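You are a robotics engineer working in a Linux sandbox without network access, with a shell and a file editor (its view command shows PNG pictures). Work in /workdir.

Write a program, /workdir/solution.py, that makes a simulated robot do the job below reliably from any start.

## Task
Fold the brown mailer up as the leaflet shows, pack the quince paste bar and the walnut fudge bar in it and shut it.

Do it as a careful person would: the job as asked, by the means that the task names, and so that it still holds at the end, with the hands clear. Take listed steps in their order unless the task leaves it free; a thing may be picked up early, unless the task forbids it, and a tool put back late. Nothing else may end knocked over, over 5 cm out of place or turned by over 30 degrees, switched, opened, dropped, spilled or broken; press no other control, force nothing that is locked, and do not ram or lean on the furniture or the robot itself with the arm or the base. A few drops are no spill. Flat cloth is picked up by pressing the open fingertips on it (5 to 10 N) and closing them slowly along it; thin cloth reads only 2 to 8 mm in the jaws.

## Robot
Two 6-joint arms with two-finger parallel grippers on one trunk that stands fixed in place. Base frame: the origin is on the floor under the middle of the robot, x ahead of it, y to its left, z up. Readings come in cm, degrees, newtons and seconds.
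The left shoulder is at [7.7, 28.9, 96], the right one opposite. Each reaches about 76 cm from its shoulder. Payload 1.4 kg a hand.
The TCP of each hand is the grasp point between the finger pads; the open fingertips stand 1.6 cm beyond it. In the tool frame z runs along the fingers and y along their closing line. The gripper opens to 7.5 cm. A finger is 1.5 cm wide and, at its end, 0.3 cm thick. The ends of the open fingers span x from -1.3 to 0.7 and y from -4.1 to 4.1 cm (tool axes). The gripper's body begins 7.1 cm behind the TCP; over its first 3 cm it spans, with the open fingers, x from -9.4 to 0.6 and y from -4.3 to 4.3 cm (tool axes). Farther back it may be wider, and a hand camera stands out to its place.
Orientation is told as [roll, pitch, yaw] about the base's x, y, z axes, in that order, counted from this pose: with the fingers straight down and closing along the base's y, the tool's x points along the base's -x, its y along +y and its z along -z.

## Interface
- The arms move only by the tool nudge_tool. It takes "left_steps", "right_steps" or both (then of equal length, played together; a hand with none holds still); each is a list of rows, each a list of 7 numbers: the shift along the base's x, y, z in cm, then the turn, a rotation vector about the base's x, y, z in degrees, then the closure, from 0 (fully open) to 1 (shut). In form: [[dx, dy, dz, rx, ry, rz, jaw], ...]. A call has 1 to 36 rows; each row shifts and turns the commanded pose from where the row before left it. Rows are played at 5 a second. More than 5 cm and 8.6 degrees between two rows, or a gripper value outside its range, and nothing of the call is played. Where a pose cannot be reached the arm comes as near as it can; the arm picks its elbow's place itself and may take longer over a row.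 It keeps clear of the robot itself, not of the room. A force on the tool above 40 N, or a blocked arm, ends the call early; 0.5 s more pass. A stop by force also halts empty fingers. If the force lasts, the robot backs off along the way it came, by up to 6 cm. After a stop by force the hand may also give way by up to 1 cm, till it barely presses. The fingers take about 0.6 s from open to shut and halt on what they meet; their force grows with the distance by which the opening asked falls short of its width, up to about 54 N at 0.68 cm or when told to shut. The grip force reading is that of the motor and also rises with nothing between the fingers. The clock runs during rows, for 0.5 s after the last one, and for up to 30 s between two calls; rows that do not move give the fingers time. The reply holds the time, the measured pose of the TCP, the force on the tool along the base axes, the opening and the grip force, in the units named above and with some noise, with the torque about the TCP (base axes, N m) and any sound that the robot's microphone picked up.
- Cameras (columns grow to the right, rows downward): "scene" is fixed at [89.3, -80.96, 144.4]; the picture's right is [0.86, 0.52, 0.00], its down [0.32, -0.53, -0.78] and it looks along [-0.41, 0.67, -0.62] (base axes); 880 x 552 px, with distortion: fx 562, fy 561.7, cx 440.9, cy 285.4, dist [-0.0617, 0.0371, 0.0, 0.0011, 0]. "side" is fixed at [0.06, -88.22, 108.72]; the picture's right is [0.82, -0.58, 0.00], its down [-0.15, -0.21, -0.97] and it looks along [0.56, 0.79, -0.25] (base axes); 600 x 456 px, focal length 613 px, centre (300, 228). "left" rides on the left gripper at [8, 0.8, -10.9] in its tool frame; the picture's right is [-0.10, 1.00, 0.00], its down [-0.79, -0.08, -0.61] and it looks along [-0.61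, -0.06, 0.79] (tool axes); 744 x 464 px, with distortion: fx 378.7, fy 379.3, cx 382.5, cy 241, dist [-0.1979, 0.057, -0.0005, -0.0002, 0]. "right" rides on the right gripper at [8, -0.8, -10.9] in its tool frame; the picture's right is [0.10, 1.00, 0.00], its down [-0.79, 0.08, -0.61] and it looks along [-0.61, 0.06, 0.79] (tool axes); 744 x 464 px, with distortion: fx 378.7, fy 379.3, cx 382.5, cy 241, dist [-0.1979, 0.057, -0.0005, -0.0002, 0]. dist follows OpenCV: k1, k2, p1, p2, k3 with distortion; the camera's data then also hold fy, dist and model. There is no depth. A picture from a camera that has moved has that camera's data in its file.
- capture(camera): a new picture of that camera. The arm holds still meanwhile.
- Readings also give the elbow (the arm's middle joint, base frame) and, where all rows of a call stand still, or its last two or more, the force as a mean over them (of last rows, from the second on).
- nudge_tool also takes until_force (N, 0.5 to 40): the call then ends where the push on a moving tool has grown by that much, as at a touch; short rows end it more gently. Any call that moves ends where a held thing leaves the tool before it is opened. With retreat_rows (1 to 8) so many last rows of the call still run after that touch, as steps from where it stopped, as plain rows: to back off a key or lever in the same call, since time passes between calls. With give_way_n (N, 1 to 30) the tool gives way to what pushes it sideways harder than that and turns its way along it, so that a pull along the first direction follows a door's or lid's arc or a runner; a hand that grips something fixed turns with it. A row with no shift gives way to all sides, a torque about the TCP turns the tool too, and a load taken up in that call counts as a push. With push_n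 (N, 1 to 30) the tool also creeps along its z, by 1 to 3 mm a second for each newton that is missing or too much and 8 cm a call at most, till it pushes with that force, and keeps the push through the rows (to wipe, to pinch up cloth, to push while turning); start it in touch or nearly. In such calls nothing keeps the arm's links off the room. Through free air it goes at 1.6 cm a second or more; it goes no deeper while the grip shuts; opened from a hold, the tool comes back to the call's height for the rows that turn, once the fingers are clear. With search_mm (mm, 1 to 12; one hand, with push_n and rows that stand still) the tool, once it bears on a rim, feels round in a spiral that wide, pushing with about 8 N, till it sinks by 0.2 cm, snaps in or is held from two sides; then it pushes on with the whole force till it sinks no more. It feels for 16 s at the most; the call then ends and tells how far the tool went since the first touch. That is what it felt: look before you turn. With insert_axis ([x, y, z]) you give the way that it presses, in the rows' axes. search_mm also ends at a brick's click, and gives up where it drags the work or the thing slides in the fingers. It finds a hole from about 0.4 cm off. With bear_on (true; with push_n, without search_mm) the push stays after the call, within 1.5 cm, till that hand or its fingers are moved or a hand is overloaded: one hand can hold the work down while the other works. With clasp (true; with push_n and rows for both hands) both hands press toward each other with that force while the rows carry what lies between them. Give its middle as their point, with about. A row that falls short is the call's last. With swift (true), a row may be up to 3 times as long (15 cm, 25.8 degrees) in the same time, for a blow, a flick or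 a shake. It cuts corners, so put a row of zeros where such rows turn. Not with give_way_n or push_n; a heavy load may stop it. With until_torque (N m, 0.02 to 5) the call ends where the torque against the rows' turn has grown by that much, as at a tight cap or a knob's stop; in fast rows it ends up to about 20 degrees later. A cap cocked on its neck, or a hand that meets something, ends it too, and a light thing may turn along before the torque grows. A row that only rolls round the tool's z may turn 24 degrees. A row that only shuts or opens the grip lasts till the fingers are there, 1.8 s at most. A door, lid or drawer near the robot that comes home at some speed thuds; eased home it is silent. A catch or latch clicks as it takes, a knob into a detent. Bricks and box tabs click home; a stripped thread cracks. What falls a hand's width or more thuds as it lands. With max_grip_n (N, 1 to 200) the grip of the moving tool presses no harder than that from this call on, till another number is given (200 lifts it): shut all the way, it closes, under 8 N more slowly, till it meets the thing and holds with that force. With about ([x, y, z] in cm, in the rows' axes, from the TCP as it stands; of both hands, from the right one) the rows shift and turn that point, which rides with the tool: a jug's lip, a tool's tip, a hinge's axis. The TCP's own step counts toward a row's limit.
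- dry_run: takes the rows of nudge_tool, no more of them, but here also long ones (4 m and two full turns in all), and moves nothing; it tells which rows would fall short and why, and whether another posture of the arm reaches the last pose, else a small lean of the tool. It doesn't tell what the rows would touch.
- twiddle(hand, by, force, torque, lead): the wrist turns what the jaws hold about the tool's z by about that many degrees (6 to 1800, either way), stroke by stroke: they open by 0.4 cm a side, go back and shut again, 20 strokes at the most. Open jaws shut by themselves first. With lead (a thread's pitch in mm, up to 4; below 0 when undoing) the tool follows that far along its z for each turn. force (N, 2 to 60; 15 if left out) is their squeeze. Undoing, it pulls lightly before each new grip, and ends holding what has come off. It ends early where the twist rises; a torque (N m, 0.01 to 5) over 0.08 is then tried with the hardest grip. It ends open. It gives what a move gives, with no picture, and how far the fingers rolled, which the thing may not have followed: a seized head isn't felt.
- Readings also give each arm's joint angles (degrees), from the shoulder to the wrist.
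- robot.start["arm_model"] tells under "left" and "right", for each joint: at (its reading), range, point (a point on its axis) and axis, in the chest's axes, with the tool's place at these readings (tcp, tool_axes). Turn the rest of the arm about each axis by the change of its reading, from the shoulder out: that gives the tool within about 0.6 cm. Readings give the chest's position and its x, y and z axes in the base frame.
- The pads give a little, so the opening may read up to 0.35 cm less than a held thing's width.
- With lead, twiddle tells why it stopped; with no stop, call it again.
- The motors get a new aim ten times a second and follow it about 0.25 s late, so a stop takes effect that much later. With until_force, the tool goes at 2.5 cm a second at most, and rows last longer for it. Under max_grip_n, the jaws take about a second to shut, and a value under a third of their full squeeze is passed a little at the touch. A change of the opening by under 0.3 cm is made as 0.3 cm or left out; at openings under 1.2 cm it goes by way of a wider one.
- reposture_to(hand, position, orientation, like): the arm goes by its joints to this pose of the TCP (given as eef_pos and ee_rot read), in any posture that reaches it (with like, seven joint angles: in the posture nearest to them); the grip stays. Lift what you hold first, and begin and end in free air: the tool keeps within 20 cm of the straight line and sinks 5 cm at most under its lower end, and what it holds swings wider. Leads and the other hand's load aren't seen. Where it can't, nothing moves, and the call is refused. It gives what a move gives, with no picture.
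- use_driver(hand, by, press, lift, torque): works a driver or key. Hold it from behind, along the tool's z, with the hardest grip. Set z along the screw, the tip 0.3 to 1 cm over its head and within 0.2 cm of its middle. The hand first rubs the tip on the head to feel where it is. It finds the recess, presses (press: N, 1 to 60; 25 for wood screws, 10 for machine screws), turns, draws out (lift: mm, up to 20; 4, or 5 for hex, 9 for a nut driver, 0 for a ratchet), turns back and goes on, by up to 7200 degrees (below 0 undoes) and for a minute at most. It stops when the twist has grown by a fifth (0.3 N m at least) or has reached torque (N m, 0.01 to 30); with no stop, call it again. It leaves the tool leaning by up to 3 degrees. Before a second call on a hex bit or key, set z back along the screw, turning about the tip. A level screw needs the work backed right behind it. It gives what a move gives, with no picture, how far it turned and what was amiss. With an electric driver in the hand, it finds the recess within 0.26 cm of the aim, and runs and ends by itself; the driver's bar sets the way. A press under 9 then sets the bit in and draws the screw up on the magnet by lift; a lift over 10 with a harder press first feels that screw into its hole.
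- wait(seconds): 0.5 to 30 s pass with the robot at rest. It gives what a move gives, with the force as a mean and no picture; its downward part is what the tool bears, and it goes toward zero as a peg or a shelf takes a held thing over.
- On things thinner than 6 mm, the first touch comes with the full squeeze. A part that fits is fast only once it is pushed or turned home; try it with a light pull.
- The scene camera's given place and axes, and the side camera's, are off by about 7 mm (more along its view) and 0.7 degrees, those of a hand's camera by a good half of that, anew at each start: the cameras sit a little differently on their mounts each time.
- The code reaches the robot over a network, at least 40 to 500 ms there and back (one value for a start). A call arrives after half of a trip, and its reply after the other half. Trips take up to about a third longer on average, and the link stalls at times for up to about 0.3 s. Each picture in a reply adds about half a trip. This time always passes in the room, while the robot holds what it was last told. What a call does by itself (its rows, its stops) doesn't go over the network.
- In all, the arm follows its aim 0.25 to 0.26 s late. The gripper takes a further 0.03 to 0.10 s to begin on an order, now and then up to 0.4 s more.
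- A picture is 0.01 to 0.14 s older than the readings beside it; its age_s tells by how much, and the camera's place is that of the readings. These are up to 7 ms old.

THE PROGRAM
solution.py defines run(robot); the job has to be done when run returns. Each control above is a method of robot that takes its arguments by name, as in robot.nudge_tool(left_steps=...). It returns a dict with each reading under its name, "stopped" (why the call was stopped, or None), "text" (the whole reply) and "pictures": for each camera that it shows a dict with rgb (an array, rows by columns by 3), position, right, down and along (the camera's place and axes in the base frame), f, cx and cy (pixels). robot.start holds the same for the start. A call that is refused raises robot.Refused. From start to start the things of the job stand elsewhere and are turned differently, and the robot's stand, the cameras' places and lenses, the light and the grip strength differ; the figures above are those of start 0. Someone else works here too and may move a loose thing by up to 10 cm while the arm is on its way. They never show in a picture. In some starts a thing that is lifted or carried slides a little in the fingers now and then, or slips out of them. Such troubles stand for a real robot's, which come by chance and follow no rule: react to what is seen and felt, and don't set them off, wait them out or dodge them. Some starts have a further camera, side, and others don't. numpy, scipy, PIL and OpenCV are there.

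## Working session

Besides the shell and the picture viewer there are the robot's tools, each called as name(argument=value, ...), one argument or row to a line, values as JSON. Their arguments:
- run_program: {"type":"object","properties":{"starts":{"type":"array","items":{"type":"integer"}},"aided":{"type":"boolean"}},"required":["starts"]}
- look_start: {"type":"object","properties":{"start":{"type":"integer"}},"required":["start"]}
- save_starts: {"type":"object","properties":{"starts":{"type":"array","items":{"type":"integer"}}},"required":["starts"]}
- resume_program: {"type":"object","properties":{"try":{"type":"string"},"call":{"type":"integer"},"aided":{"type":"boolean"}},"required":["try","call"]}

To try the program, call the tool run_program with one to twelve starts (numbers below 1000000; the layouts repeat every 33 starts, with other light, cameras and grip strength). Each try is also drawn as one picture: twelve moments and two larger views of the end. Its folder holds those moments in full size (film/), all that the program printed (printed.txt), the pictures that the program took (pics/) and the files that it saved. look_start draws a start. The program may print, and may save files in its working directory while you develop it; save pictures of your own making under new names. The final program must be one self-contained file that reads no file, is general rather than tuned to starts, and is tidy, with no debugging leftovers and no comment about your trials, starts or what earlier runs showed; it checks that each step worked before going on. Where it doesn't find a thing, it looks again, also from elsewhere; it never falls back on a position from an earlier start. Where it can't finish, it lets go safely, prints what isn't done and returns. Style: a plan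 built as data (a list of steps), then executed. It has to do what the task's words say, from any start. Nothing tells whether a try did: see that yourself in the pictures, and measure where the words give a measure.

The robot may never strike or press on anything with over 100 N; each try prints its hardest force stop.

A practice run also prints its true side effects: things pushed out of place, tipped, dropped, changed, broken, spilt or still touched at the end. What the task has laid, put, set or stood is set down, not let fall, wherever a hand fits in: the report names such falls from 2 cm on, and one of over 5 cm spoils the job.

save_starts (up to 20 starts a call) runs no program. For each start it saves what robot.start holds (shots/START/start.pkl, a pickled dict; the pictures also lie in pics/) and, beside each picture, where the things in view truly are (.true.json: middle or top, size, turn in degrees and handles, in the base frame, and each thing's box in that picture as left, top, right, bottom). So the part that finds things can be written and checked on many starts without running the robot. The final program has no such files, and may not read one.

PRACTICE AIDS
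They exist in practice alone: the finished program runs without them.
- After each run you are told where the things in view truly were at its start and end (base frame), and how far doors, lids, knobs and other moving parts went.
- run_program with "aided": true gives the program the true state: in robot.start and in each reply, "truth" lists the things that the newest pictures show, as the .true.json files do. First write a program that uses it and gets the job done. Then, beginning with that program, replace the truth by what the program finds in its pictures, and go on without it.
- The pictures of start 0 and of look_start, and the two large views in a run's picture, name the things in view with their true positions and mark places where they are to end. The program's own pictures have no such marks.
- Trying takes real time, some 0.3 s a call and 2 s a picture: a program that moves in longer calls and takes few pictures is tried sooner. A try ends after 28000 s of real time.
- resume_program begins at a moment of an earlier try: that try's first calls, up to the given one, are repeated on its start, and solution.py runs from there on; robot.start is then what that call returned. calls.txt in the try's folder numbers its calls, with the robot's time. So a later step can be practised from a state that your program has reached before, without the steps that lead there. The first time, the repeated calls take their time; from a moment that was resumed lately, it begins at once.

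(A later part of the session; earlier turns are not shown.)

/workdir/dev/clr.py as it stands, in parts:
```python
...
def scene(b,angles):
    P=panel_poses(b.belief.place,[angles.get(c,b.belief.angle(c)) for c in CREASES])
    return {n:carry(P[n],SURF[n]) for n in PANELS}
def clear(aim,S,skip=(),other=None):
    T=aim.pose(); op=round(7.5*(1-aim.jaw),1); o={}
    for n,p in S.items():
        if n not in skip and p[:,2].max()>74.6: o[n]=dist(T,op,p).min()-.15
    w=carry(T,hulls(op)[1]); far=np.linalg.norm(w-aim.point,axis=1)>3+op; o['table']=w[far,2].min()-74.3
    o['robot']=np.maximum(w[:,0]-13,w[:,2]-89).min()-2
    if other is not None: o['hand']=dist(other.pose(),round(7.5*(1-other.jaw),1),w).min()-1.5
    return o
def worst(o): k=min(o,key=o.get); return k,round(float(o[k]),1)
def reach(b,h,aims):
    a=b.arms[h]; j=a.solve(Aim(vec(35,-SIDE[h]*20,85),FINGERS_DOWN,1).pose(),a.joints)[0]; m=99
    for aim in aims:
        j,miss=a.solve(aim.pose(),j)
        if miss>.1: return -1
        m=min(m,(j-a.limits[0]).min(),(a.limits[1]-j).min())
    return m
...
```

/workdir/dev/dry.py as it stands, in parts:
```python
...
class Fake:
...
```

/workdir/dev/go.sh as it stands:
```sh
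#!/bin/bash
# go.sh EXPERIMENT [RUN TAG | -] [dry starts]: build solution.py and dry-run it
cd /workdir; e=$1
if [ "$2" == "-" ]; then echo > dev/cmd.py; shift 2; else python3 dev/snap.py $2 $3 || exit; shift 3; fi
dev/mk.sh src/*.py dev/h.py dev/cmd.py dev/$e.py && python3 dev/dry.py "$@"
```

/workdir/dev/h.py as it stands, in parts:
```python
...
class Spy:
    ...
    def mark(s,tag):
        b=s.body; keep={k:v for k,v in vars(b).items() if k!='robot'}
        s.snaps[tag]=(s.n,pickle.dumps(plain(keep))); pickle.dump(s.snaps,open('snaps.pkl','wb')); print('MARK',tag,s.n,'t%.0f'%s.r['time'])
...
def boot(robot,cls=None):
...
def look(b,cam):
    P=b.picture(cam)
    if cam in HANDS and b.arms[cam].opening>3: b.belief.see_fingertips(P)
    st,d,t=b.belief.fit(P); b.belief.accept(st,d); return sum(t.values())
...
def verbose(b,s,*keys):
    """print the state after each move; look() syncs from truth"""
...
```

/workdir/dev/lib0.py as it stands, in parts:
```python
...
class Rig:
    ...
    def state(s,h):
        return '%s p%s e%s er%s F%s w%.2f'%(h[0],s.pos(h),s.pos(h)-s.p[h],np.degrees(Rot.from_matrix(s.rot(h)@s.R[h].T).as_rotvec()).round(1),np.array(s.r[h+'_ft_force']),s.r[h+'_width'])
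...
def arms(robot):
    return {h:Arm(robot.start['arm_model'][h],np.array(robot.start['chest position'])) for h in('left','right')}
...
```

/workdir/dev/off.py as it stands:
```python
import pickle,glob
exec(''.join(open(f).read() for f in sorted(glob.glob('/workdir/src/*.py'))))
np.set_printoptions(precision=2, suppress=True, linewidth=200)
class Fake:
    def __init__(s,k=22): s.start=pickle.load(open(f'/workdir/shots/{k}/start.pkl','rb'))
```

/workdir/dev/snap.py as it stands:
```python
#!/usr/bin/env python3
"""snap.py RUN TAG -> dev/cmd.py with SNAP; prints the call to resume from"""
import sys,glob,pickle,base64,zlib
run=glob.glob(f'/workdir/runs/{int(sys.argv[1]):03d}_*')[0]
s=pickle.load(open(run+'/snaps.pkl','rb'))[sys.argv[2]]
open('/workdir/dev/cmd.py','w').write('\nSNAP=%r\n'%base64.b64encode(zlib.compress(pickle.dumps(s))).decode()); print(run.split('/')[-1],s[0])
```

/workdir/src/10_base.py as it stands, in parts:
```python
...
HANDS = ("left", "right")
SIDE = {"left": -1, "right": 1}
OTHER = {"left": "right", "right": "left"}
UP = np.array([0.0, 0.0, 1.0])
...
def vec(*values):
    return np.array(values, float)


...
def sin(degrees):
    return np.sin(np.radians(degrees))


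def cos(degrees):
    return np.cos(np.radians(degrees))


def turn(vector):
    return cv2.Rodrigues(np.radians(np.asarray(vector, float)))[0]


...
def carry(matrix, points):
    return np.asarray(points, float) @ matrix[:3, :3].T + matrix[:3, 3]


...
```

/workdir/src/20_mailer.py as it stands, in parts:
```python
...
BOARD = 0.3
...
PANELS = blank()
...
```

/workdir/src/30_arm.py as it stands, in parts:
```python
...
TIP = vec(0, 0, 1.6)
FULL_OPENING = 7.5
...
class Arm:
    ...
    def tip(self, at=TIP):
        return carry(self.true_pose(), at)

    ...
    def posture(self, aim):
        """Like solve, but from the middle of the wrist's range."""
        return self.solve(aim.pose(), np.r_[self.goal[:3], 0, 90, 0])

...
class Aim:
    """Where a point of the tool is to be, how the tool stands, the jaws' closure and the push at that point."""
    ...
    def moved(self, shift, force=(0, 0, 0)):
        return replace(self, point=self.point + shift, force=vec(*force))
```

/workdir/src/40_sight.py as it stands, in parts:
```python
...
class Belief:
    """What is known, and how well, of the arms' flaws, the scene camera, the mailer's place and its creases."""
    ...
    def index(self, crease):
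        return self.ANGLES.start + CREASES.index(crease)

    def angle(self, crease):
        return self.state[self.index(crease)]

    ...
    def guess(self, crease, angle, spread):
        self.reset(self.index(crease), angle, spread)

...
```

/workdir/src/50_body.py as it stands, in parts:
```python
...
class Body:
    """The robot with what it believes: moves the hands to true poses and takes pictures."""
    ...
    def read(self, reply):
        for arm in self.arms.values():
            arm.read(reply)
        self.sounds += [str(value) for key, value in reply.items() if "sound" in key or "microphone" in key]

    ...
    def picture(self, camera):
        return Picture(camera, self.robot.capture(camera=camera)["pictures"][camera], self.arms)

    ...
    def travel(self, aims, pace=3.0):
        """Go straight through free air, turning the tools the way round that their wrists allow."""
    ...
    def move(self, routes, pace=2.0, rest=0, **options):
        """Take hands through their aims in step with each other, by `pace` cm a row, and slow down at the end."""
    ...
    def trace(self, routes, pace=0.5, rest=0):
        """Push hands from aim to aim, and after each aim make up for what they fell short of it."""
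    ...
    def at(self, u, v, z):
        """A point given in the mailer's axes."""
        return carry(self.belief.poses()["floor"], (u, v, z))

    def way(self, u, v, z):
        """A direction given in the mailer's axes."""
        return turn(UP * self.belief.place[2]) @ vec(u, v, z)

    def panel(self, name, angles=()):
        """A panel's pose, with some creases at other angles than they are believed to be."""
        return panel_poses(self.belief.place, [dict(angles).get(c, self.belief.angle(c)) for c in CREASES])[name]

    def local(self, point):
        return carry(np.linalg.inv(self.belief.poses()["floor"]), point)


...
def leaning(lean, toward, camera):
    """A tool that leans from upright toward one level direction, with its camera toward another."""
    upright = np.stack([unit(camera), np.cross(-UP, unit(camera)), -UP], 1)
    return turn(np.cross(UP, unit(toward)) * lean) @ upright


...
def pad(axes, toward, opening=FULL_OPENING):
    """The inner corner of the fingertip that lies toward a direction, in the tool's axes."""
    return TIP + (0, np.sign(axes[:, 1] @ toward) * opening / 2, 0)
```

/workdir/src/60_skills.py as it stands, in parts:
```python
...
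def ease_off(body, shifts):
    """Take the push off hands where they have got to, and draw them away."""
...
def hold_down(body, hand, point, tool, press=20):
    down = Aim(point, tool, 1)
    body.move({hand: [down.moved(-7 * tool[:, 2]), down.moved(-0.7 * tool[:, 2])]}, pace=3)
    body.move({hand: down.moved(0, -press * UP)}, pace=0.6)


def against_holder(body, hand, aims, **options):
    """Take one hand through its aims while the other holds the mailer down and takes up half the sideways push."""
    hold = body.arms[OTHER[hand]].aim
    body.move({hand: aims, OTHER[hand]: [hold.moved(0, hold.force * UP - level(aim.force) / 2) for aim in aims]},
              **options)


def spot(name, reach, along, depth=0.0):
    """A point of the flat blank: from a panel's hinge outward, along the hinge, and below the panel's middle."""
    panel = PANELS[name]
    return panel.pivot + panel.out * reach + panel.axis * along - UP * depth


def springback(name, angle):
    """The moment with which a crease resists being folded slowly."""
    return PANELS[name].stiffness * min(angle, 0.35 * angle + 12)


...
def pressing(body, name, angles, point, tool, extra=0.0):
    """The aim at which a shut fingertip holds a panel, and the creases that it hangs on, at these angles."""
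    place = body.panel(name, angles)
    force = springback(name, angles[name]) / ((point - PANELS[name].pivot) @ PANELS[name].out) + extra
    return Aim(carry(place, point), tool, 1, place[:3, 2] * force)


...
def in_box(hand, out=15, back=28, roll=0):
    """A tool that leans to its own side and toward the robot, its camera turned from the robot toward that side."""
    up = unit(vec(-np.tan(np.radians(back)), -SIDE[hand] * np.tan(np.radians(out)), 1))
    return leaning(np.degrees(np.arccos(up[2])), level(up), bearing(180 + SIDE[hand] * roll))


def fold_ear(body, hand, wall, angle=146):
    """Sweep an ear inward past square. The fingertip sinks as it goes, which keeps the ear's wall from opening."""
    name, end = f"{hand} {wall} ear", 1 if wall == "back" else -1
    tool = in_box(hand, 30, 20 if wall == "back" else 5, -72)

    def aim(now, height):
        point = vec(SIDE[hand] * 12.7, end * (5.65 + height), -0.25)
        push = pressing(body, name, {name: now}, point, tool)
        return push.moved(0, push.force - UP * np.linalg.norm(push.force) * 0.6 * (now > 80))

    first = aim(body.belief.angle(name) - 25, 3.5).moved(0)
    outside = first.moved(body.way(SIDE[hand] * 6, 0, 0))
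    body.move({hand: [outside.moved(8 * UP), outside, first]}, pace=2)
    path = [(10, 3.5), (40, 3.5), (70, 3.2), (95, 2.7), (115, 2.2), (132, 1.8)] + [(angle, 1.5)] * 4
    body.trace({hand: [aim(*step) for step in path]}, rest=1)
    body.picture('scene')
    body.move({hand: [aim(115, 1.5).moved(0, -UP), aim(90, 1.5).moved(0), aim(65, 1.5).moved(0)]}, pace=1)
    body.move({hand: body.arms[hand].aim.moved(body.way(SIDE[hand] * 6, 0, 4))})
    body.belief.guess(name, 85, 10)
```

View /workdir/view/s.jpg

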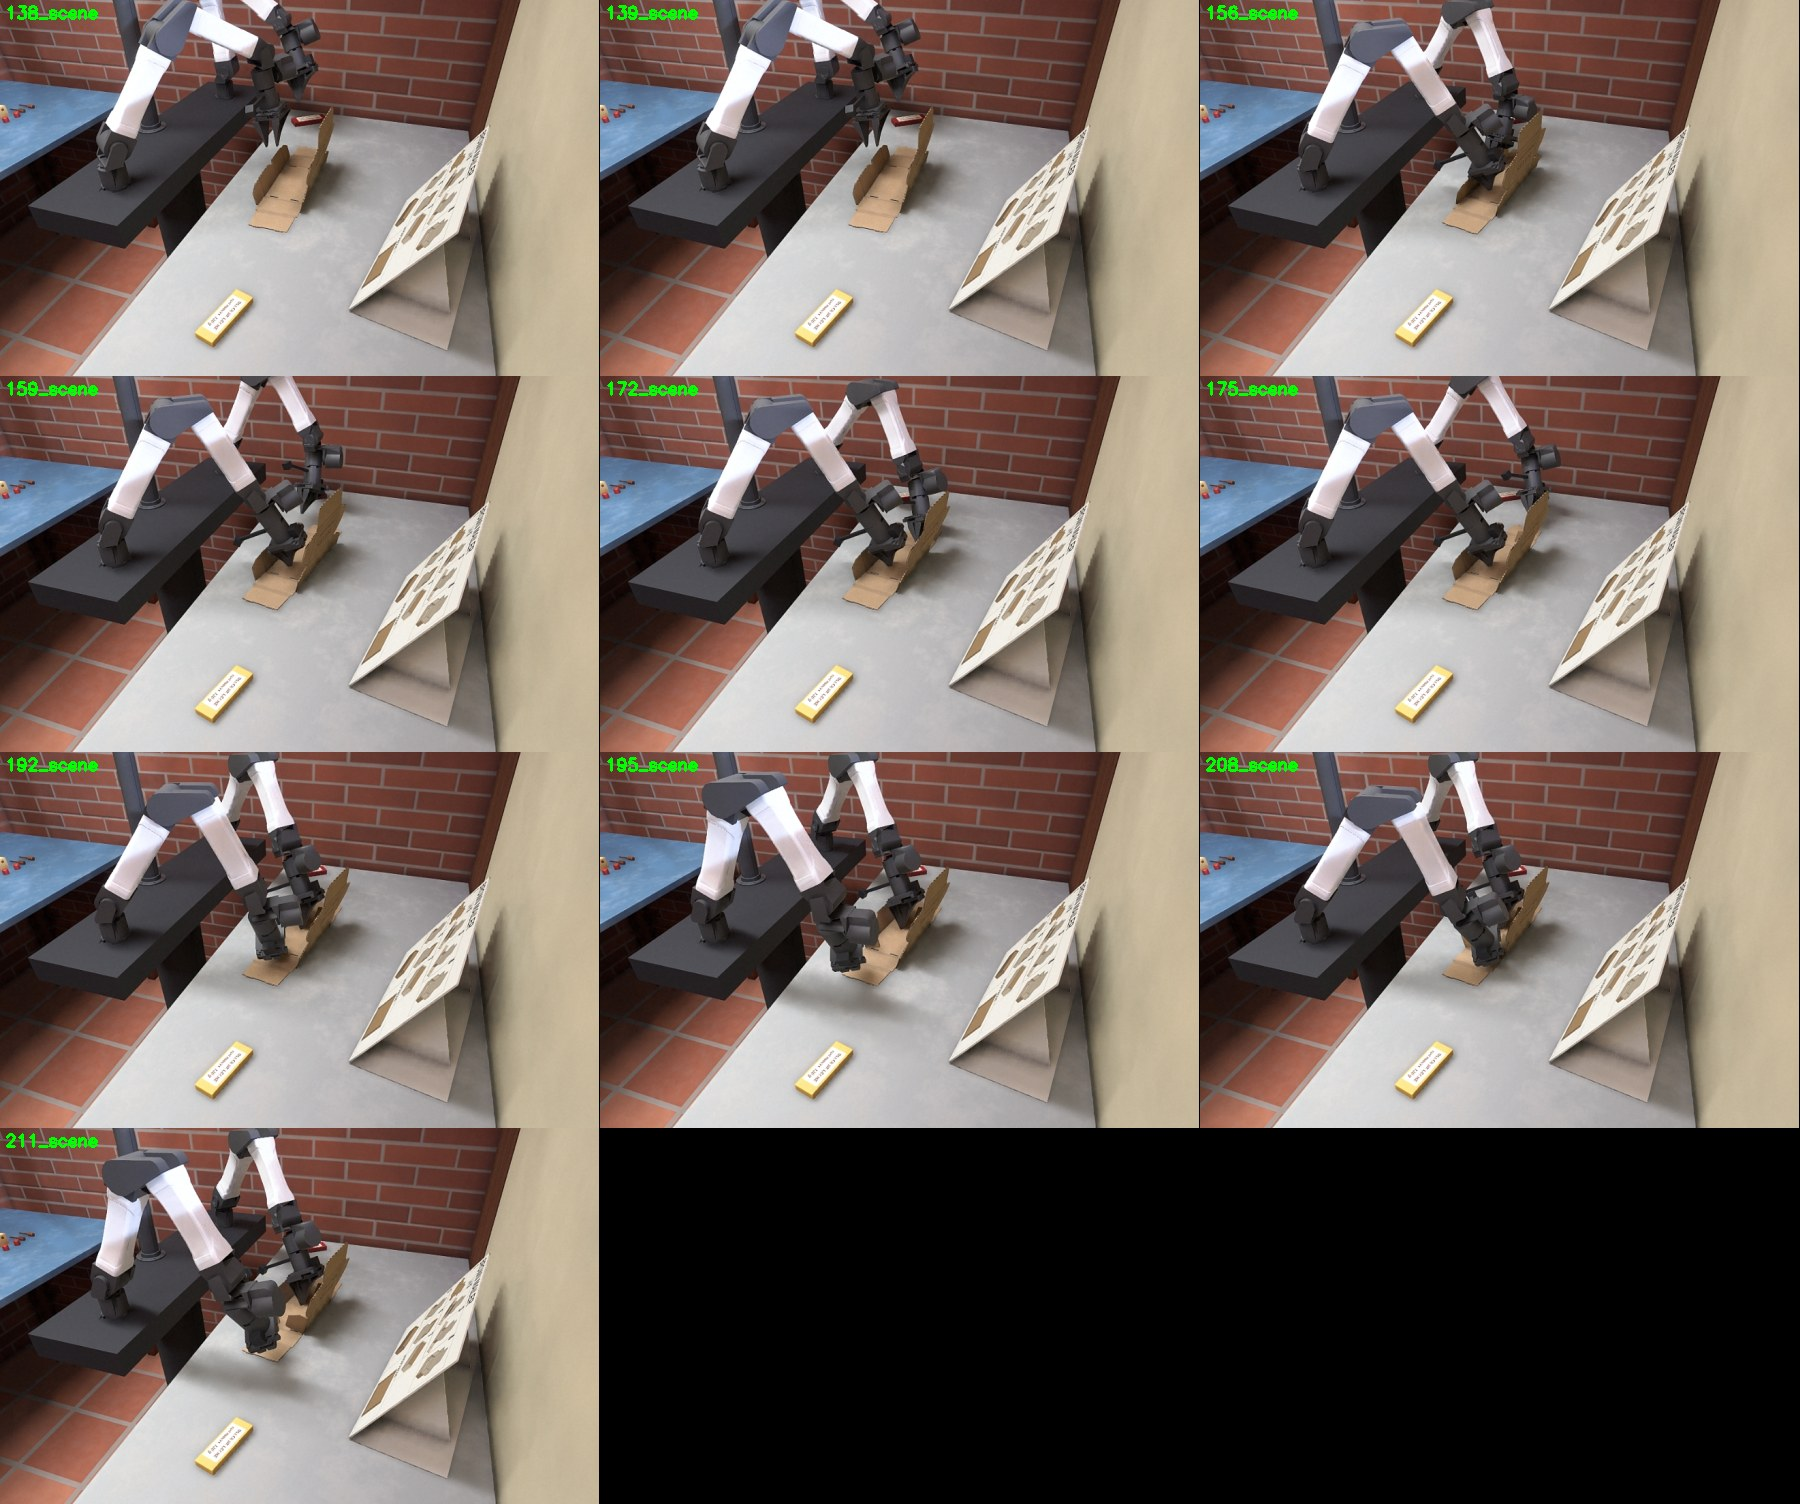

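```bash
cd /workdir
python3 - <<'EOF'
import re
p='/workdir/src/60_skills.py'; s=open(p).read()
a=s.index('def fold_ear'); s=s[:a]+'''def fold_ear(body, hand, wall, angle=146):
    """Sweep an ear inward past square. The fingertip pushes low, so that the ear's wall is swayed little."""
    name, end = f"{hand} {wall} ear", 1 if wall == "back" else -1

    def aim(now, reach, height):
        back = np.interp(now, (30, 90), (10, 20) if wall == "back" else (20, 5))
        point = vec(SIDE[hand] * (9 + reach), end * (5.65 + height), -0.25)
        push = pressing(body, name, {name: now}, point, in_box(hand, 30, back, -72))
        return push.moved(0, push.force - UP * np.linalg.norm(push.force) * 0.6 * (now > 80))

    first = aim(body.belief.angle(name) - 25, 4.4, 2.2).moved(0)
    outside = first.moved(body.way(SIDE[hand] * 6, 0, 0))
    body.move({hand: [outside.moved(8 * UP), outside, first]}, pace=2)
    path = [(10, 4.4, 2.2), (40, 4.3, 2.4), (70, 4, 2.8), (95, 3.7, 2.6), (115, 3.7, 2.1), (132, 3.7, 1.7)]
    body.trace({hand: [aim(*step) for step in path + [(angle, 3.7, 1.3)] * 3]}, rest=1)
    body.move({hand: [aim(115, 3.7, 1.5).moved(0, -UP), aim(90, 3.7, 1.5).moved(0), aim(65, 3.7, 1.5).moved(0)]}, pace=1)
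    body.move({hand: body.arms[hand].aim.moved(body.way(SIDE[hand] * 6, 0, 4))})
    body.belief.guess(name, 85, 10)


def flap(hand, rise, curl):
    """The crease angles of a side flap whose outer wall has risen and whose inner wall has curled so far."""
    return {f"{hand} outer wall": rise, f"{hand} wall top": curl / 2, f"{hand} inner wall": curl / 2}


def astride(body, hand, lean, back=12):
    """A tool whose jaws close across a side wall, leaning outward and toward the robot."""
    front = body.way(0, -1, 0)
    return turn(np.cross(UP, body.way(SIDE[hand], 0, 0)) * lean) @ leaning(back, front, front)


def pry_flap(body, hand, push=8):
    """Press a finger against a side flap's edge and curl it up by friction."""
    name, out = f"{hand} inner wall", body.way(SIDE[hand], 0, 0)
    edge = spot(name, 5.9, 0, 0.05)

    def aim(curl, push):
        place, tool = body.panel(name, flap(hand, 0, curl)), astride(body, hand, 15 - curl / 3, 0)
        force = place[:3, :3] @ (-push * PANELS[name].out + UP * (1 + 2 * springback(name, curl / 2) / 5.9))
        return Aim(carry(place, edge), tool, 0.55, force, pad(tool, out, 0.45 * FULL_OPENING))

    touch = aim(0, 0).moved(0)
    body.move({hand: [touch.moved(1.2 * out + 5 * UP), touch.moved(1.2 * out + 0.7 * UP)]}, pace=3)
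    against_holder(body, hand, [touch.moved(1.2 * out, -2 * UP), touch.moved(0, -2 * UP - 0.8 * push * out)], pace=0.5)
    for curl, share in ((0, 0.8), (10, 1), (25, 1), (40, 0.8), (55, 0.6)):
        against_holder(body, hand, [aim(curl, push * share)], pace=0.2, rest=6 * (curl > 50))
    here = replace(body.arms[hand].aim, point=body.arms[hand].tip(touch.at))
    against_holder(body, hand, [here.moved(0.5 * out), here.moved(4.5 * out)], pace=1)


def roll_aims(body, hand):
    """The inner fingertip rolls a side flap over; the outer one comes to back the outer wall; then the jaws shut."""
    name, out = f"{hand} inner wall", body.way(SIDE[hand], 0, 0)
    point, aims = spot(name, 4.4, 0, 0.2) - (0, 0.8, 0), []
    for rise, curl, lean, opening in ((10, 28, 55, 0), (30, 40, 55, 0), (50, 50, 45, 3), (70, 62, 35, 6),
                                      (84, 78, 30, 6.6), (90, 95, 22, None), (90, 115, 6, None), (90, 135, 0, None),
                                      (90, 155, 0, None), (90, 170, 0, None), (90, 180, 0, None)):
        tool = astride(body, hand, lean)
        push = pressing(body, name, flap(hand, rise, curl), point, tool)
        if opening is None:
            opening = (9.55 - abs(body.local(push.point)[0])) / cos(lean)
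            push.force = push.force * UP - 2 * out
        aims.append(replace(push, jaw=1 - opening / FULL_OPENING, at=pad(tool, -out, opening)))
    return aims


def roll_flap(body, hand):
    out = body.way(SIDE[hand], 0, 0)
    low = Aim(body.at(SIDE[hand] * 21.5, -0.8, 0.4), astride(body, hand, 55), 1)
    body.move({hand: [low.moved(3 * out + 2 * UP), low.moved(2 * out), low.moved(-0.8 * out)]}, pace=1.5)
    aims = roll_aims(body, hand)
    for aim in aims:
        pass
    body.trace({hand: aims})
    body.picture('scene')
    body.move({hand: replace(aims[-1], jaw=1, at=TIP).moved(0.5 * out)}, rest=5, max_grip_n=20)
    body.picture('scene')
    loose = replace(body.arms[hand].aim, jaw=0.7)
    body.move({hand: [loose, loose.moved(8 * UP)]})
'''
open(p,'w').write(s)
EOF
cat > /tmp/c1.py <<'EOF'
exec(open('/workdir/dev/clr.py').read())
b=Body(Fake()); b.belief.state[Belief.PLACE]=(41,0,-90)
A={'front wall':73,'back wall':73,'tuck flap':11}
for h in HANDS:
    for w in('front','back'): A[f'{h} {w} ear']=85
for c,v in A.items(): b.belief.guess(c,v,1)
for h in HANDS:
    o=OTHER[h]
    for done in (0,1):
        H=Aim(b.at(-SIDE[h]*3.5,-0.3,BOARD),in_box(o,12),1)
        S=scene(b,flap(o,90*done,180*done)); print(h,done,'holder',worst(clear(H,S)),reach(b,o,[H]))
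    aims=roll_aims(b,h)
    for a in aims:
        S=scene(b,{}); c=clear(a,S,skip=[n for n in PANELS if n.startswith(h) and 'wall' in n],other=H)
        print(b.local(a.point).round(1),round(a.jaw,2),a.force.round(1),sorted((round(float(v),1),k) for k,v in c.items())[:3],round(reach(b,h,[a])))
EOF
python3 /tmp/c1.py
```

```text
left 0 holder ('right front ear', -0.3) 59.09151025882949
left 1 holder ('right wall top', -0.5) 59.09151025882949
[-19.5  -0.8   4. ] 1.0 [ 0.  -0.6  0.8] [(4.2, 'table'), (6.8, 'left front ear'), (7.1, 'front wall')] 33
[-16.7  -0.8   7.8] 1.0 [ 0.  -1.2  0.4] [(5.8, 'left front ear'), (7.0, 'left wing'), (7.1, 'front wall')] 34
[-12.8  -0.8   9.8] 0.6 [ 0.  -1.4 -0.2] [(4.0, 'left front ear'), (5.4, 'left wing'), (5.6, 'left back ear')] 46
[-8.5 -0.8 10. ] 0.2 [ 0.  -1.2 -1. ] [(2.5, 'left front ear'), (3.4, 'left back ear'), (3.5, 'left wing')] 58
[-5.5 -0.8  8.3] 0.12 [ 0.  -0.5 -1.7] [(1.2, 'left front ear'), (1.7, 'left back ear'), (2.1, 'left wing')] 60
[-4.4 -0.8  6.5] 0.26 [ 0. -2. -2.] [(-0.1, 'left front ear'), (0.8, 'left back ear'), (1.8, 'left wing')] 65
[-4.7 -0.8  4.9] 0.35 [ 0. -2. -2.] [(-0.1, 'left front ear'), (0.7, 'left back ear'), (1.9, 'left wing')] 56
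[-5.4 -0.8  3.5] 0.45 [ 0.  -2.  -1.7] [(-0.1, 'left front ear'), (0.1, 'left back ear'), (1.8, 'left wing')] 53
[-6.6 -0.8  2.5] 0.61 [ 0.  -2.  -1.1] [(-0.1, 'left back ear'), (-0.1, 'left front ear'), (1.6, 'left wing')] 55
[-7.7 -0.8  2. ] 0.75 [ 0.  -2.  -0.5] [(-0.0, 'left back ear'), (-0.0, 'left front ear'), (1.5, 'left wing')] 57
[-8.4 -0.8  1.8] 0.85 [ 0. -2. -0.] [(-0.1, 'left back ear'), (-0.1, 'left front ear'), (1.5, 'left wing')] 57
right 0 holder ('left front ear', -0.3) 59.08164480943309
right 1 holder ('left wall top', -0.5) 59.08164480943309
[19.5 -0.8  4. ] 1.0 [-0.   0.6  0.8] [(4.2, 'table'), (6.8, 'right front ear'), (7.1, 'front wall')] 33
[16.7 -0.8  7.8] 1.0 [-0.   1.2  0.4] [(5.8, 'right front ear'), (7.0, 'right wing'), (7.1, 'front wall')] 34
[12.8 -0.8  9.8] 0.6 [-0.   1.4 -0.2] [(4.0, 'right front ear'), (5.4, 'right wing'), (5.6, 'right back ear')] 46
[ 8.5 -0.8 10. ] 0.2 [-0.   1.2 -1. ] [(2.6, 'right front ear'), (3.4, 'right back ear'), (3.5, 'right wing')] 58
[ 5.5 -0.8  8.3] 0.12 [-0.   0.5 -1.7] [(1.2, 'right front ear'), (1.7, 'right back ear'), (2.1, 'right wing')] 60
[ 4.4 -0.8  6.5] 0.26 [-0.  2. -2.] [(-0.1, 'right front ear'), (0.8, 'right back ear'), (1.8, 'right wing')] 65
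[ 4.7 -0.8  4.9] 0.35 [-0.  2. -2.] [(-0.1, 'right front ear'), (0.7, 'right back ear'), (1.9, 'right wing')] 56
[ 5.4 -0.8  3.5] 0.45 [-0.   2.  -1.7] [(-0.1, 'right front ear'), (0.1, 'right back ear'), (1.8, 'lid')] 53
[ 6.6 -0.8  2.5] 0.61 [-0.   2.  -1.1] [(-0.1, 'right back ear'), (-0.1, 'right front ear'), (1.6, 'lid')] 55
[ 7.7 -0.8  2. ] 0.75 [-0.   2.  -0.5] [(-0.0, 'right back ear'), (-0.0, 'right front ear'), (1.5, 'lid')] 57
[ 8.4 -0.8  1.8] 0.85 [-0.  2. -0.] [(-0.1, 'right back ear'), (-0.1, 'right front ear'), (1.5, 'lid')] 57
```

```bash
cd /workdir && cat > /tmp/c1.py <<'EOF'
exec(open('/workdir/dev/clr.py').read())
b=Body(Fake()); b.belief.state[Belief.PLACE]=(41,0,-90)
A={'front wall':80,'back wall':80,'tuck flap':11}
for h in HANDS:
    for w in('front','back'): A[f'{h} {w} ear']=88
for c,v in A.items(): b.belief.guess(c,v,1)
h,o='left','right'; aims=roll_aims(b,h); S=scene(b,flap(o,90,180)); R=[]
for u in (0,1,2,3):
  for v in (-1,0,1):
    for out in (5,10,15,20):
      for back in (12,20,28):
        for roll in (0,):
          H=Aim(b.at(u,v,BOARD),in_box(o,out,back,roll),1); w=worst(clear(H,S)); hh=min(clear(a,{},other=H)['hand'] for a in aims[3:])
          R.append((round(min(w[1],hh+.5),1),u,v,out,back,roll,w,round(hh,1)))
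for r in sorted(R)[::-1][:10]: print(r)
EOF
python3 /tmp/c1.py
```

```text
(0.8, 2, 1, 10, 28, 0, ('right wall top', 0.8), np.float64(0.4))
(0.8, 2, 0, 10, 28, 0, ('right wall top', 0.8), np.float64(0.3))
(np.float64(0.8), 2, -1, 10, 28, 0, ('right wall top', 0.8), np.float64(0.3))
(0.8, 2, -1, 10, 20, 0, ('right wall top', 0.8), np.float64(0.4))
(np.float64(0.6), 1, 1, 15, 28, 0, ('lid', 0.7), np.float64(0.1))
(np.float64(0.6), 1, -1, 15, 20, 0, ('right wing', 1.1), np.float64(0.1))
(0.5, 2, 0, 10, 20, 0, ('right wing', 0.5), np.float64(0.4))
(np.float64(0.5), 1, 0, 15, 28, 0, ('right wall top', 1.1), np.float64(0.0))
(0.5, 1, -1, 20, 28, 0, ('right wall top', 0.5), np.float64(0.6))
(np.float64(0.5), 1, -1, 15, 28, 0, ('front wall', 0.9), np.float64(-0.0))
```

```bash
cd /workdir && python3 - <<'EOF'
p='/workdir/src/60_skills.py'; s=open(p).read()
s=s.replace("    for aim in aims:\n        pass\n","")
open(p,'w').write(s)
EOF
cat > dev/e10.py <<'EOF'

def run(robot):
    s,b=boot(robot); verbose(b,s); b.look()
    hand,o='left','right'
    b.travel({hand:Aim(b.at(SIDE[hand]*20,0,13),in_box(hand,30,5,-72),1), o:Aim(b.at(-SIDE[hand]*5,-4,13),in_box(o),1)})
    hold_down(b,o,b.at(-SIDE[hand]*2,-0.3,BOARD),in_box(o,10,24))
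    fold_ear(b,hand,'front'); b.look(); s.mark('ears')
    b.travel({hand:Aim(b.at(SIDE[hand]*23,0,9),astride(b,hand,15),0.55)})
    pry_flap(b,hand); b.look(); s.mark('pried')
    roll_flap(b,hand); b.look(); s.mark('rolled')
EOF
dev/go.sh e10 33 earsright
```

```text
033_start22 177
22 dry ok 53 s []
```

resume_program(
  try="033_start22",
  call=177,
  aided=true,
)

```text
start 22: the program crashed; ended at 433 s after 43 calls; force stops 0; side effects: sweets box is still touched; picture: runs/034_start22/film.png
truly, at the start (base frame, cm): brown mailer middle [42.1, -17.7, 74.1], turned 6.0 degrees; quince paste bar middle [35.1, 20.1, 74.9], turned -131.0 degrees; brown mailer inside top [42.0, -17.3, 74.3], turned 6.0 degrees; walnut fudge bar middle [43.0, -50.0, 74.8], turned -104.0 degrees; brown mailer left lid wing middle [30.0, -1.5, 74.1], turned to 0.0 degrees (shut 90.0, open 0.0); brown mailer tuck flap middle [39.6, 7.6, 74.1], turned to -0.0 degrees (shut 90.0, open 0.0); brown mailer left back ear middle [29.8, -10.3, 74.1], turned to 0.0 degrees (shut 90.0, open 0.0); brown mailer lid middle [40.4, -0.5, 74.1], turned to -0.0 degrees (shut 90.0, open 0.0); brown mailer back wall middle [41.2, -9.0, 74.1], turned to -0.0 degrees (shut 90.0, open 0.0); brown mailer left outer wall middle [29.7, -18.9, 74.1], turned to -0.0 degrees (shut 90.0, open 0.0); brown mailer left wall top middle [26.4, -19.2, 74.1], turned to -0.0 degrees (shut 90.0, open 0.0); brown mailer left inner wall middle [23.1, -19.6, 74.1], turned to -0.0 degrees (shut 90.0, open 0.0); brown mailer right lid wing middle [50.8, 0.5, 74.1], turned to 0.0 degrees (shut 90.0, open 0.0); brown mailer right back ear middle [52.7, -8.1, 74.1], turned to 0.0 degrees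 (shut 90.0, open 0.0); brown mailer left front ear middle [31.5, -27.3, 74.1], turned to -0.0 degrees (shut 90.0, open 0.0); brown mailer front wall middle [42.9, -26.3, 74.1], turned to 0.0 degrees (shut 90.0, open 0.0)
truly, at the end (base frame, cm): brown mailer middle [42.9, -0.6, 74.1], turned -100.0 degrees; quince paste bar middle [33.9, 42.3, 74.9], turned -144.0 degrees; brown mailer inside top [43.3, -0.7, 74.3], turned -100.0 degrees; walnut fudge bar middle [43.0, -50.0, 74.8], turned -104.0 degrees; brown mailer left inner wall middle [44.7, 10.2, 81.6], turned to 65.0 degrees (shut 90.0, open 0.0); brown mailer front wall middle [36.4, 0.5, 77.0], turned to 72.6 degrees (shut 90.0, open 0.0); brown mailer left wall top middle [45.1, 12.4, 79.3], turned to 21.9 degrees (shut 90.0, open 0.0); brown mailer right front ear middle [37.3, -8.9, 77.7], turned to 85.9 degrees (shut 90.0, open 0.0); brown mailer left front ear middle [40.3, 9.2, 77.7], turned to 85.6 degrees (shut 90.0, open 0.0); brown mailer back wall middle [49.3, -1.7, 77.1], turned to 73.3 degrees (shut 90.0, open 0.0); brown mailer right back ear middle [45.4, -10.4, 77.7], turned to 84.1 degrees (shut 90.0, open 0.0); brown mailer left outer wall middle [44.8, 10.5, 76.6], turned to 52.2 degrees (shut 90.0, open 0.0); brown mailer left back ear middle [48.5, 7.9, 77.7], turned to 83.8 degrees (shut 90.0, open 0.0); brown mailer left lid wing middle [53.5, 8.2, 85.3], turned to 0.4 degrees (shut 90.0, open 0.0); brown mailer right outer wall middle [40.8, -12.8, 74.2], turned to 0.5 degrees (shut 90.0, open 0.0); brown mailer lid middle [51.8, -2.1, 85.3], turned to -0.3 degrees (shut 90.0, open 0.0)
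truly, parts that move: brown mailer left lid wing turns from 90 (shut) to 0 (open) degrees: 0 at the start, 0 to 0.4 on the way, 0.4 at the end; brown mailer tuck flap turns from 90 (shut) to 0 (open) degrees: -0 at the start, -0 to 10.9 on the way, 10.9 at the end; brown mailer left back ear turns from 90 (shut) to 0 (open) degrees: 0 at the start, -5.2 to 148.8 on the way, 83.8 at the end; brown mailer lid turns from 90 (shut) to 0 (open) degrees: -0 at the start, -0.3 to -0 on the way, -0.3 at the end; brown mailer back wall turns from 90 (shut) to 0 (open) degrees: -0 at the start, -0 to 92.2 on the way, 73.3 at the end; brown mailer left outer wall turns from 90 (shut) to 0 (open) degrees: -0 at the start, -1.6 to 95.6 on the way, 52.2 at the end; brown mailer left wall top turns from 90 (shut) to 0 (open) degrees: -0 at the start, -0 to 46.9 on the way, 21.9 at the end; brown mailer left inner wall turns from 90 (shut) to 0 (open) degrees: -0 at the start, -0 to 112.4 on the way, 65 at the end
3 0.0 2.6)e(0.1 0.0 -0.1)F(-9 2 1) Lin=12 Lout=-0 Ltop=12
201 l(-20.2 0.0 4.4)e(0.4 0.0 0.3)F(-7 -1 2) Lin=29 Ltop=16
202 l(-19.0 0.0 5.1)e(0.4 0.0 -0.1)F(-7 -3 0) Lin=42 Lout=5 Ltop=14
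203  Lin=20 Lout=0 Ltop=3
look M(42.8,-0.7,74.1 y-99 t0) bwall=73 fwall=72 Lbear=84 Lfear=86 Lin=20 Ltop=3 Rbear=84 Rfear=86
MARK pried 204 t400
206 l(-19.1 -1.1 3.9)e(0.4 -0.3 -0.1)F(-3 1 -2) Lin=27 Lout=9 Ltop=7
207 l(-16.7 -0.7 7.6)e(0.0 0.1 -0.2)F(-2 2 -1) Lin=32 Lout=30 Ltop=10
208 l(-13.0 -0.7 9.7)e(-0.2 0.1 -0.1)F(-2 2 -0) Lin=35 Lout=52
209 l(-8.4 -0.9 10.1)e(0.1 -0.1 0.1)F(-1 1 -0) Lbear=86 Lin=33 Lout=81
210 l(-5.7 -0.9 8.7)e(-0.2 -0.1 0.3)F(-1 -2 2) Lbear=101 Lfear=100 Lin=44 Lout=93 Ltop=16
211 l(-4.0 -0.9 6.8)e(0.4 -0.1 0.2)F(-2 -2 2) Lbear=109 Lfear=107 Lin=51 Lout=96 Ltop=38
212 l(-4.3 -0.7 5.2)e(0.4 0.1 0.2)F(-1 0 2) Lbear=106 Lin=64 Ltop=47
213 l(-5.1 -0.5 4.4)e(0.3 0.3 0.9)F(-2 -1 4) bwall=72 fwall=71 Lbear=100 Lfear=100 Lin=90 Lout=93 Ltop=36
214 l(-6.4 -0.4 4.3)e(0.2 0.4 1.8)F(-2 -2 15) Lbear=95 Lfear=95 Lin=105 Ltop=30
215 l(-7.1 -0.4 4.3)e(0.6 0.4 2.3)F(-3 -3 23) Lbear=89 Lfear=89 Lin=111 Lout=89 Ltop=28
216 l(-7.7 -0.4 4.4)e(0.7 0.4 2.5)F(-2 -4 19) 
218 l(-8.1 -0.5 4.4)e(0.8 0.3 2.5)F(-3 -3 7) Ltop=30
  EXTRA 220 {'stopped in row 6 (left hand)': 'the held thing left the tool; the commanded pose is now the measured one'} stopped in row 6 (left hand): the held thing left the tool; the commanded pose is now the measured one
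Traceback (most recent call last):
  File "solution.py", line 1078, in run
    roll_flap(b,hand); b.look(); s.mark('rolled')
    ~~~~~~~~~^^^^^^^^
  File "solution.py", line 964, in roll_flap
    body.move({hand: [loose, loose.moved(8 * UP)]})
    ~~~~~~~~~^^^^^^^^^^^^^^^^^^^^^^^^^^^^^^^^^^^^^^
  File "solution.py", line 1057, in mv
    move(routes,*a,**k); o=[]; W=want.pop(0) if want else None
    ~~~~^^^^^^^^^^^^^^^
  File "solution.py", line 602, in move
    self.play(arms, commands + commands[-1:] * rest, **options)
    ~~~~~~~~~^^^^^^^^^^^^^^^^^^^^^^^^^^^^^^^^^^^^^^^^^^^^^^^^^^
  File "solution.py", line 626, in play
    raise Trouble(f"the move was cut short ({fault})")
<run_path>.Trouble: the move was cut short (stopped in row 6 (left hand): the held thing left the tool; the commanded pose is now the measured one)
```

```bash
cd /workdir && head -22 runs/034_start22/printed.txt | cut -c1-150; ls runs/034_start22/pics runs/034_start22/film; python3 - <<'EOF'
import cv2,glob,numpy as np
fs=sorted(glob.glob('/workdir/runs/034_start22/pics/*scene.png'))[-3:]
ims=[cv2.resize(cv2.imread(f)[90:330,330:570],None,fx=2.5,fy=2.5,interpolation=cv2.INTER_CUBIC) for f in fs]
cv2.imwrite('/workdir/view/s.jpg',np.hstack(ims))
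EOF
```

```text
look M(42.8,-0.7,74.1 y-99 t0) fwall=72 Lbear=84 Lfear=10 Rbear=84 Rfear=86
179  fwall=72 Lbear=84 Lfear=10 Rbear=84 Rfear=86 M(42.8,-0.7,74.1 y-99 t0)
180  bwall=74
183 l(-13.3 -5.9 2.3)e(0.1 0.1 -0.1)F(1 -0 1) Lfear=15
184 l(-12.5 -4.4 2.9)e(0.0 -0.4 -0.3)F(-1 -3 -0) fwall=77 Lfear=38
185 l(-10.6 -2.5 4.5)e(0.2 0.6 0.6)F(-1 -2 1) Lfear=79
186 l(-9.1 -3.3 3.4)e(-0.1 -0.5 -0.4)F(-2 -1 0) Lfear=99
187 l(-7.7 -3.3 3.0)e(0.1 -0.4 -0.2)F(-1 -1 1) fwall=73 Lfear=122
188 l(-6.7 -3.8 2.5)e(0.1 -0.5 -0.2)F(-1 -1 2) Lfear=141
189 l(-6.2 -4.4 1.8)e(-0.1 -0.7 -0.3)F(0 1 1) Lfear=156
190 l(-6.2 -4.3 1.9)e(-0.1 -0.6 -0.3)F(-0 -1 2) Lfear=153
191 l(-6.2 -4.0 2.0)e(-0.0 -0.2 -0.1)F(-1 -1 1) Lfear=149
192  Lfear=86
look M(42.8,-0.7,74.1 y-99 t0) bwall=74 fwall=72 Lbear=84 Lfear=86 Rbear=84 Rfear=86
MARK ears 194 t378
197 l(-21.8 0.0 0.2)e(0.2 0.0 0.1)F(-7 -1 3) 
198 l(-21.8 0.1 0.2)e(0.2 0.1 0.1)F(-6 2 1) 
199 l(-21.8 -0.1 0.9)e(0.1 -0.1 -0.3)F(-9 0 -0) Lout=3
200 l(-21.3 0.0 2.6)e(0.1 0.0 -0.1)F(-9 2 1) Lin=12 Lout=-0 Ltop=12
201 l(-20.2 0.0 4.4)e(0.4 0.0 0.3)F(-7 -1 2) Lin=29 Ltop=16
202 l(-19.0 0.0 5.1)e(0.4 0.0 -0.1)F(-7 -3 0) Lin=42 Lout=5 Ltop=14
203  Lin=20 Lout=0 Ltop=3
runs/034_start22/film:
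00_224s.png
01_250s.png
02_265s.png
03_294s.png
04_311s.png
05_348s.png
06_348s.png
07_378s.png
08_400s.png
09_422s.png
10_427s.png
11_433s.png

runs/034_start22/pics:
218_scene.json
218_scene.png
235_scene.json
235_scene.png
246_scene.json
246_scene.png
260_scene.json
260_scene.png
262_scene.json
262_scene.png
```

View /workdir/runs/034_start22/film.png

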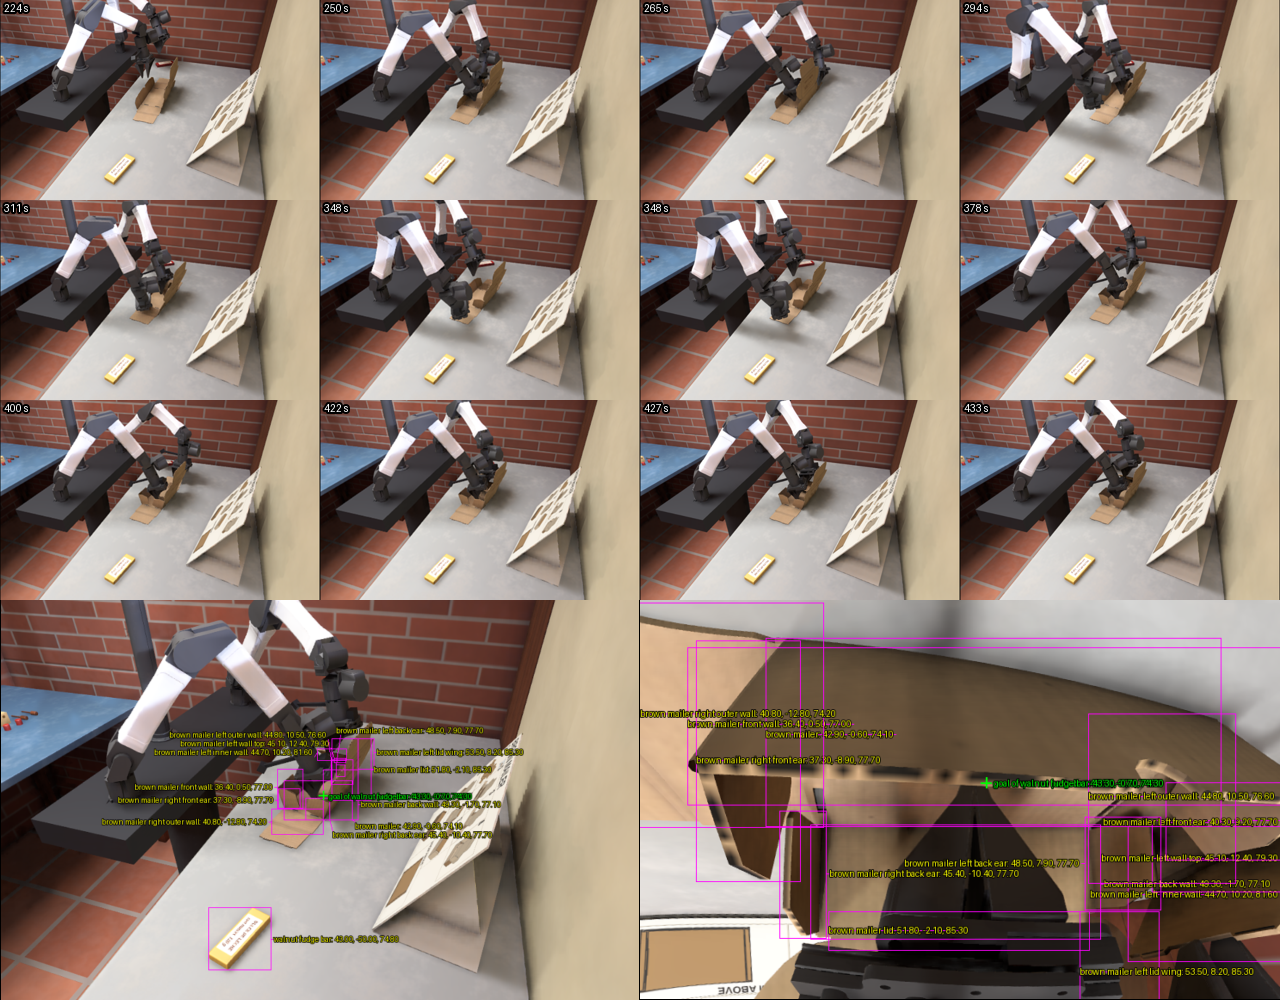

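```bash
cd /workdir
cat > /tmp/c1.py <<'EOF'
exec(open('/workdir/dev/clr.py').read())
b=Body(Fake())
for place in ((41,0,-90),(41,0,-100),(41,4,-100),(41,8,-90),(44,0,-90)):
  b.belief.state[Belief.PLACE]=place
  h='left'; o=[]
  for lean in (20,30,40):
    for skew in (0,10,20):
        out=b.way(-1,0,0); tool=leaning(lean,turn(UP*skew)@out,-(turn(UP*skew)@out))
        a=Aim(b.at(-9,0,5.3),tool,0.6,at=vec(-2.4,0,-.15)); j,m=b.arms[h].posture(a)
        o.append('%d/%d:%s'%(lean,skew,'%.0f'%j[5] if m<.1 else 'X'))
  print(place,' '.join(o))
print(b.arms['left'].limits)
EOF
python3 /tmp/c1.py
```

```text
(41, 0, -90) 20/0:112 20/10:X 20/20:X 30/0:110 30/10:X 30/20:X 40/0:108 40/10:X 40/20:X
(41, 0, -100) 20/0:101 20/10:112 20/20:X 30/0:97 30/10:109 30/20:X 40/0:94 40/10:108 40/20:X
(41, 4, -100) 20/0:95 20/10:106 20/20:117 30/0:91 30/10:103 30/20:115 40/0:87 40/10:100 40/20:114
(41, 8, -90) 20/0:99 20/10:111 20/20:X 30/0:96 30/10:108 30/20:X 40/0:92 40/10:105 40/20:X
(44, 0, -90) 20/0:111 20/10:X 20/20:X 30/0:109 30/10:X 30/20:X 40/0:107 40/10:X 40/20:X
[[-148.  -88.    2.  -88.    2. -118.]
 [ 173.  118.  175.   88.  178.  118.]]
```

```bash
cd /workdir && python3 - <<'EOF'
p='/workdir/src/60_skills.py'; s=open(p).read()
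s=s.replace("def astride(body, hand, lean, back=12):","def astride(body, hand, lean, back=25):")
a=s.index('def roll_aims'); s=s[:a]+'''def roll_aims(body, hand, path):
    """Aims for the inner fingertip on a side flap. Where no opening is given, the outer one backs the outer wall."""
    name, out = f"{hand} inner wall", body.way(SIDE[hand], 0, 0)
    point, aims = spot(name, 4.4, 0, 0.2) - (0, 1, 0), []
    for rise, curl, lean, opening in path:
        tool = astride(body, hand, lean, np.interp(lean, (30, 55), (25, 12)))
        push = pressing(body, name, flap(hand, rise, curl), point, tool)
        if opening is None:
            opening = (9.55 - abs(body.local(push.point)[0])) / cos(lean)
            push.force = push.force * UP - 2 * out
        aims.append(replace(push, jaw=1 - opening / FULL_OPENING, at=pad(tool, -out, opening)))
    return aims


def curl_flap(body, hand):
    """Get under a pried side flap and roll it up over the ears, so that it stays standing and curled."""
    out = body.way(SIDE[hand], 0, 0)
    low = Aim(body.at(SIDE[hand] * 21.5, -1, 0.4), astride(body, hand, 55, 12), 1)
    body.move({hand: [low.moved(3 * out + 2 * UP), low.moved(2 * out), low.moved(-0.8 * out)]}, pace=1.5)
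    path = [(10, 28, 55, 0), (30, 40, 55, 0), (50, 50, 45, 0), (70, 62, 35, 0), (86, 78, 30, 0), (94, 95, 30, 0)]
    body.trace({hand: roll_aims(body, hand, path + path[-1:] * 2)})
    body.move({hand: [aim.moved(0) for aim in roll_aims(body, hand, [path[-2], path[-3], (45, 40, 35, 0)])]})
    for name, angle in flap(hand, 52, 55).items():
        body.belief.guess(name, angle, 10)


def press_ears(body, hand):
    """Lay the two fingers' edges across a side's ears and press them down, which draws both long walls upright."""
    out = body.way(SIDE[hand], 0, 0)
    tool, aims = leaning(30, out, -out), []
    for angle in (72, 78, 84, 90, 91):
        apart, height = 5.65 + 5 * cos(angle) - 4.1 * sin(angle), 0.15 + 5 * sin(angle) + 4.1 * cos(angle)
        aims.append(Aim(body.at(SIDE[hand] * 9.2, 0, height), tool, 1 - (2 * apart - 1) / FULL_OPENING,
                        -UP * np.interp(angle, (72, 84, 91), (0, 4, 10)), vec(-2.4, 0, -0.15)))
    body.travel({hand: aims[0].moved(7 * UP)})
    body.move({hand: aims[0].moved(UP)})
    body.trace({hand: [aims[0].moved(0.6 * UP)] + aims[1:4]})
    body.move({hand: replace(aims[4], point=body.arms[hand].aim.point)})


def lock_flap(body, hand):
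    """Roll a standing side flap down into the box, and squeeze its two walls till the tabs click into the floor."""
    out = body.way(SIDE[hand], 0, 0)
    aims = roll_aims(body, hand, [(40, 45, 35, 6), (60, 58, 35, 6), (84, 78, 30, 6.6), (90, 95, 22, None),
                                  (90, 115, 6, None)] + [(90, curl, 0, None) for curl in (135, 155, 170, 180)])
    body.travel({hand: aims[0].moved(2 * out + 2 * UP)})
    body.trace({hand: [aims[0].moved(0)] + aims[1:]})
    body.picture('scene')
    here = replace(aims[-1], point=body.arms[hand].tip(), at=TIP).moved(0)
    body.move({hand: replace(here, jaw=1)}, rest=5, max_grip_n=25)
    print('squeezed', body.arms[hand].opening)
    body.move({hand: replace(here, jaw=0.55)}, rest=3)
    body.move({hand: body.arms[hand].aim.moved(-9 * here.axes[:, 2])})
'''
open(p,'w').write(s)
EOF
cat > dev/e10.py <<'EOF'

def run(robot):
    s,b=boot(robot); verbose(b,s); b.look()
    R=in_box('left',20,35); A=lambda t:pressing(b,'front wall',{'front wall':t},vec(-5,-10,-.3),R)
    b.travel({'left':A(40).moved(8*UP)}); b.move({'left':A(50).moved(0)}); b.trace({'left':[A(t) for t in(65,80,90,90)]})
    b.move({'left':[A(75).moved(0),A(50).moved(0),A(50).moved(9*UP)]},pace=.5); b.look()
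    hand,o='right','left'
    ease_off(b,{hand:-12*in_box(hand,10,24)[:,2]})
    b.travel({hand:Aim(b.at(SIDE[hand]*23,0,11),astride(b,hand,15,0),0.55)})
    b.travel({o:Aim(b.at(-SIDE[hand]*5,-4,13),in_box(o),1)})
    hold_down(b,o,b.at(-SIDE[hand]*2,-0.3,BOARD),in_box(o,10,24))
    b.keys=['quiet']; pry_flap(b,hand); b.look(); b.keys=[]
    curl_flap(b,hand); ease_off(b,{o:-12*in_box(o,10,24)[:,2]}); b.look(); s.mark('curled')
    press_ears(b,o); b.look(); s.mark('pressed')
    lock_flap(b,hand); b.look(); s.mark('locked')
    ease_off(b,{o:8*UP}); b.look(); s.mark('one')
EOF
dev/go.sh e10 34 ears
```

```text
034_start22 194
22 dry ok 74 s []
```

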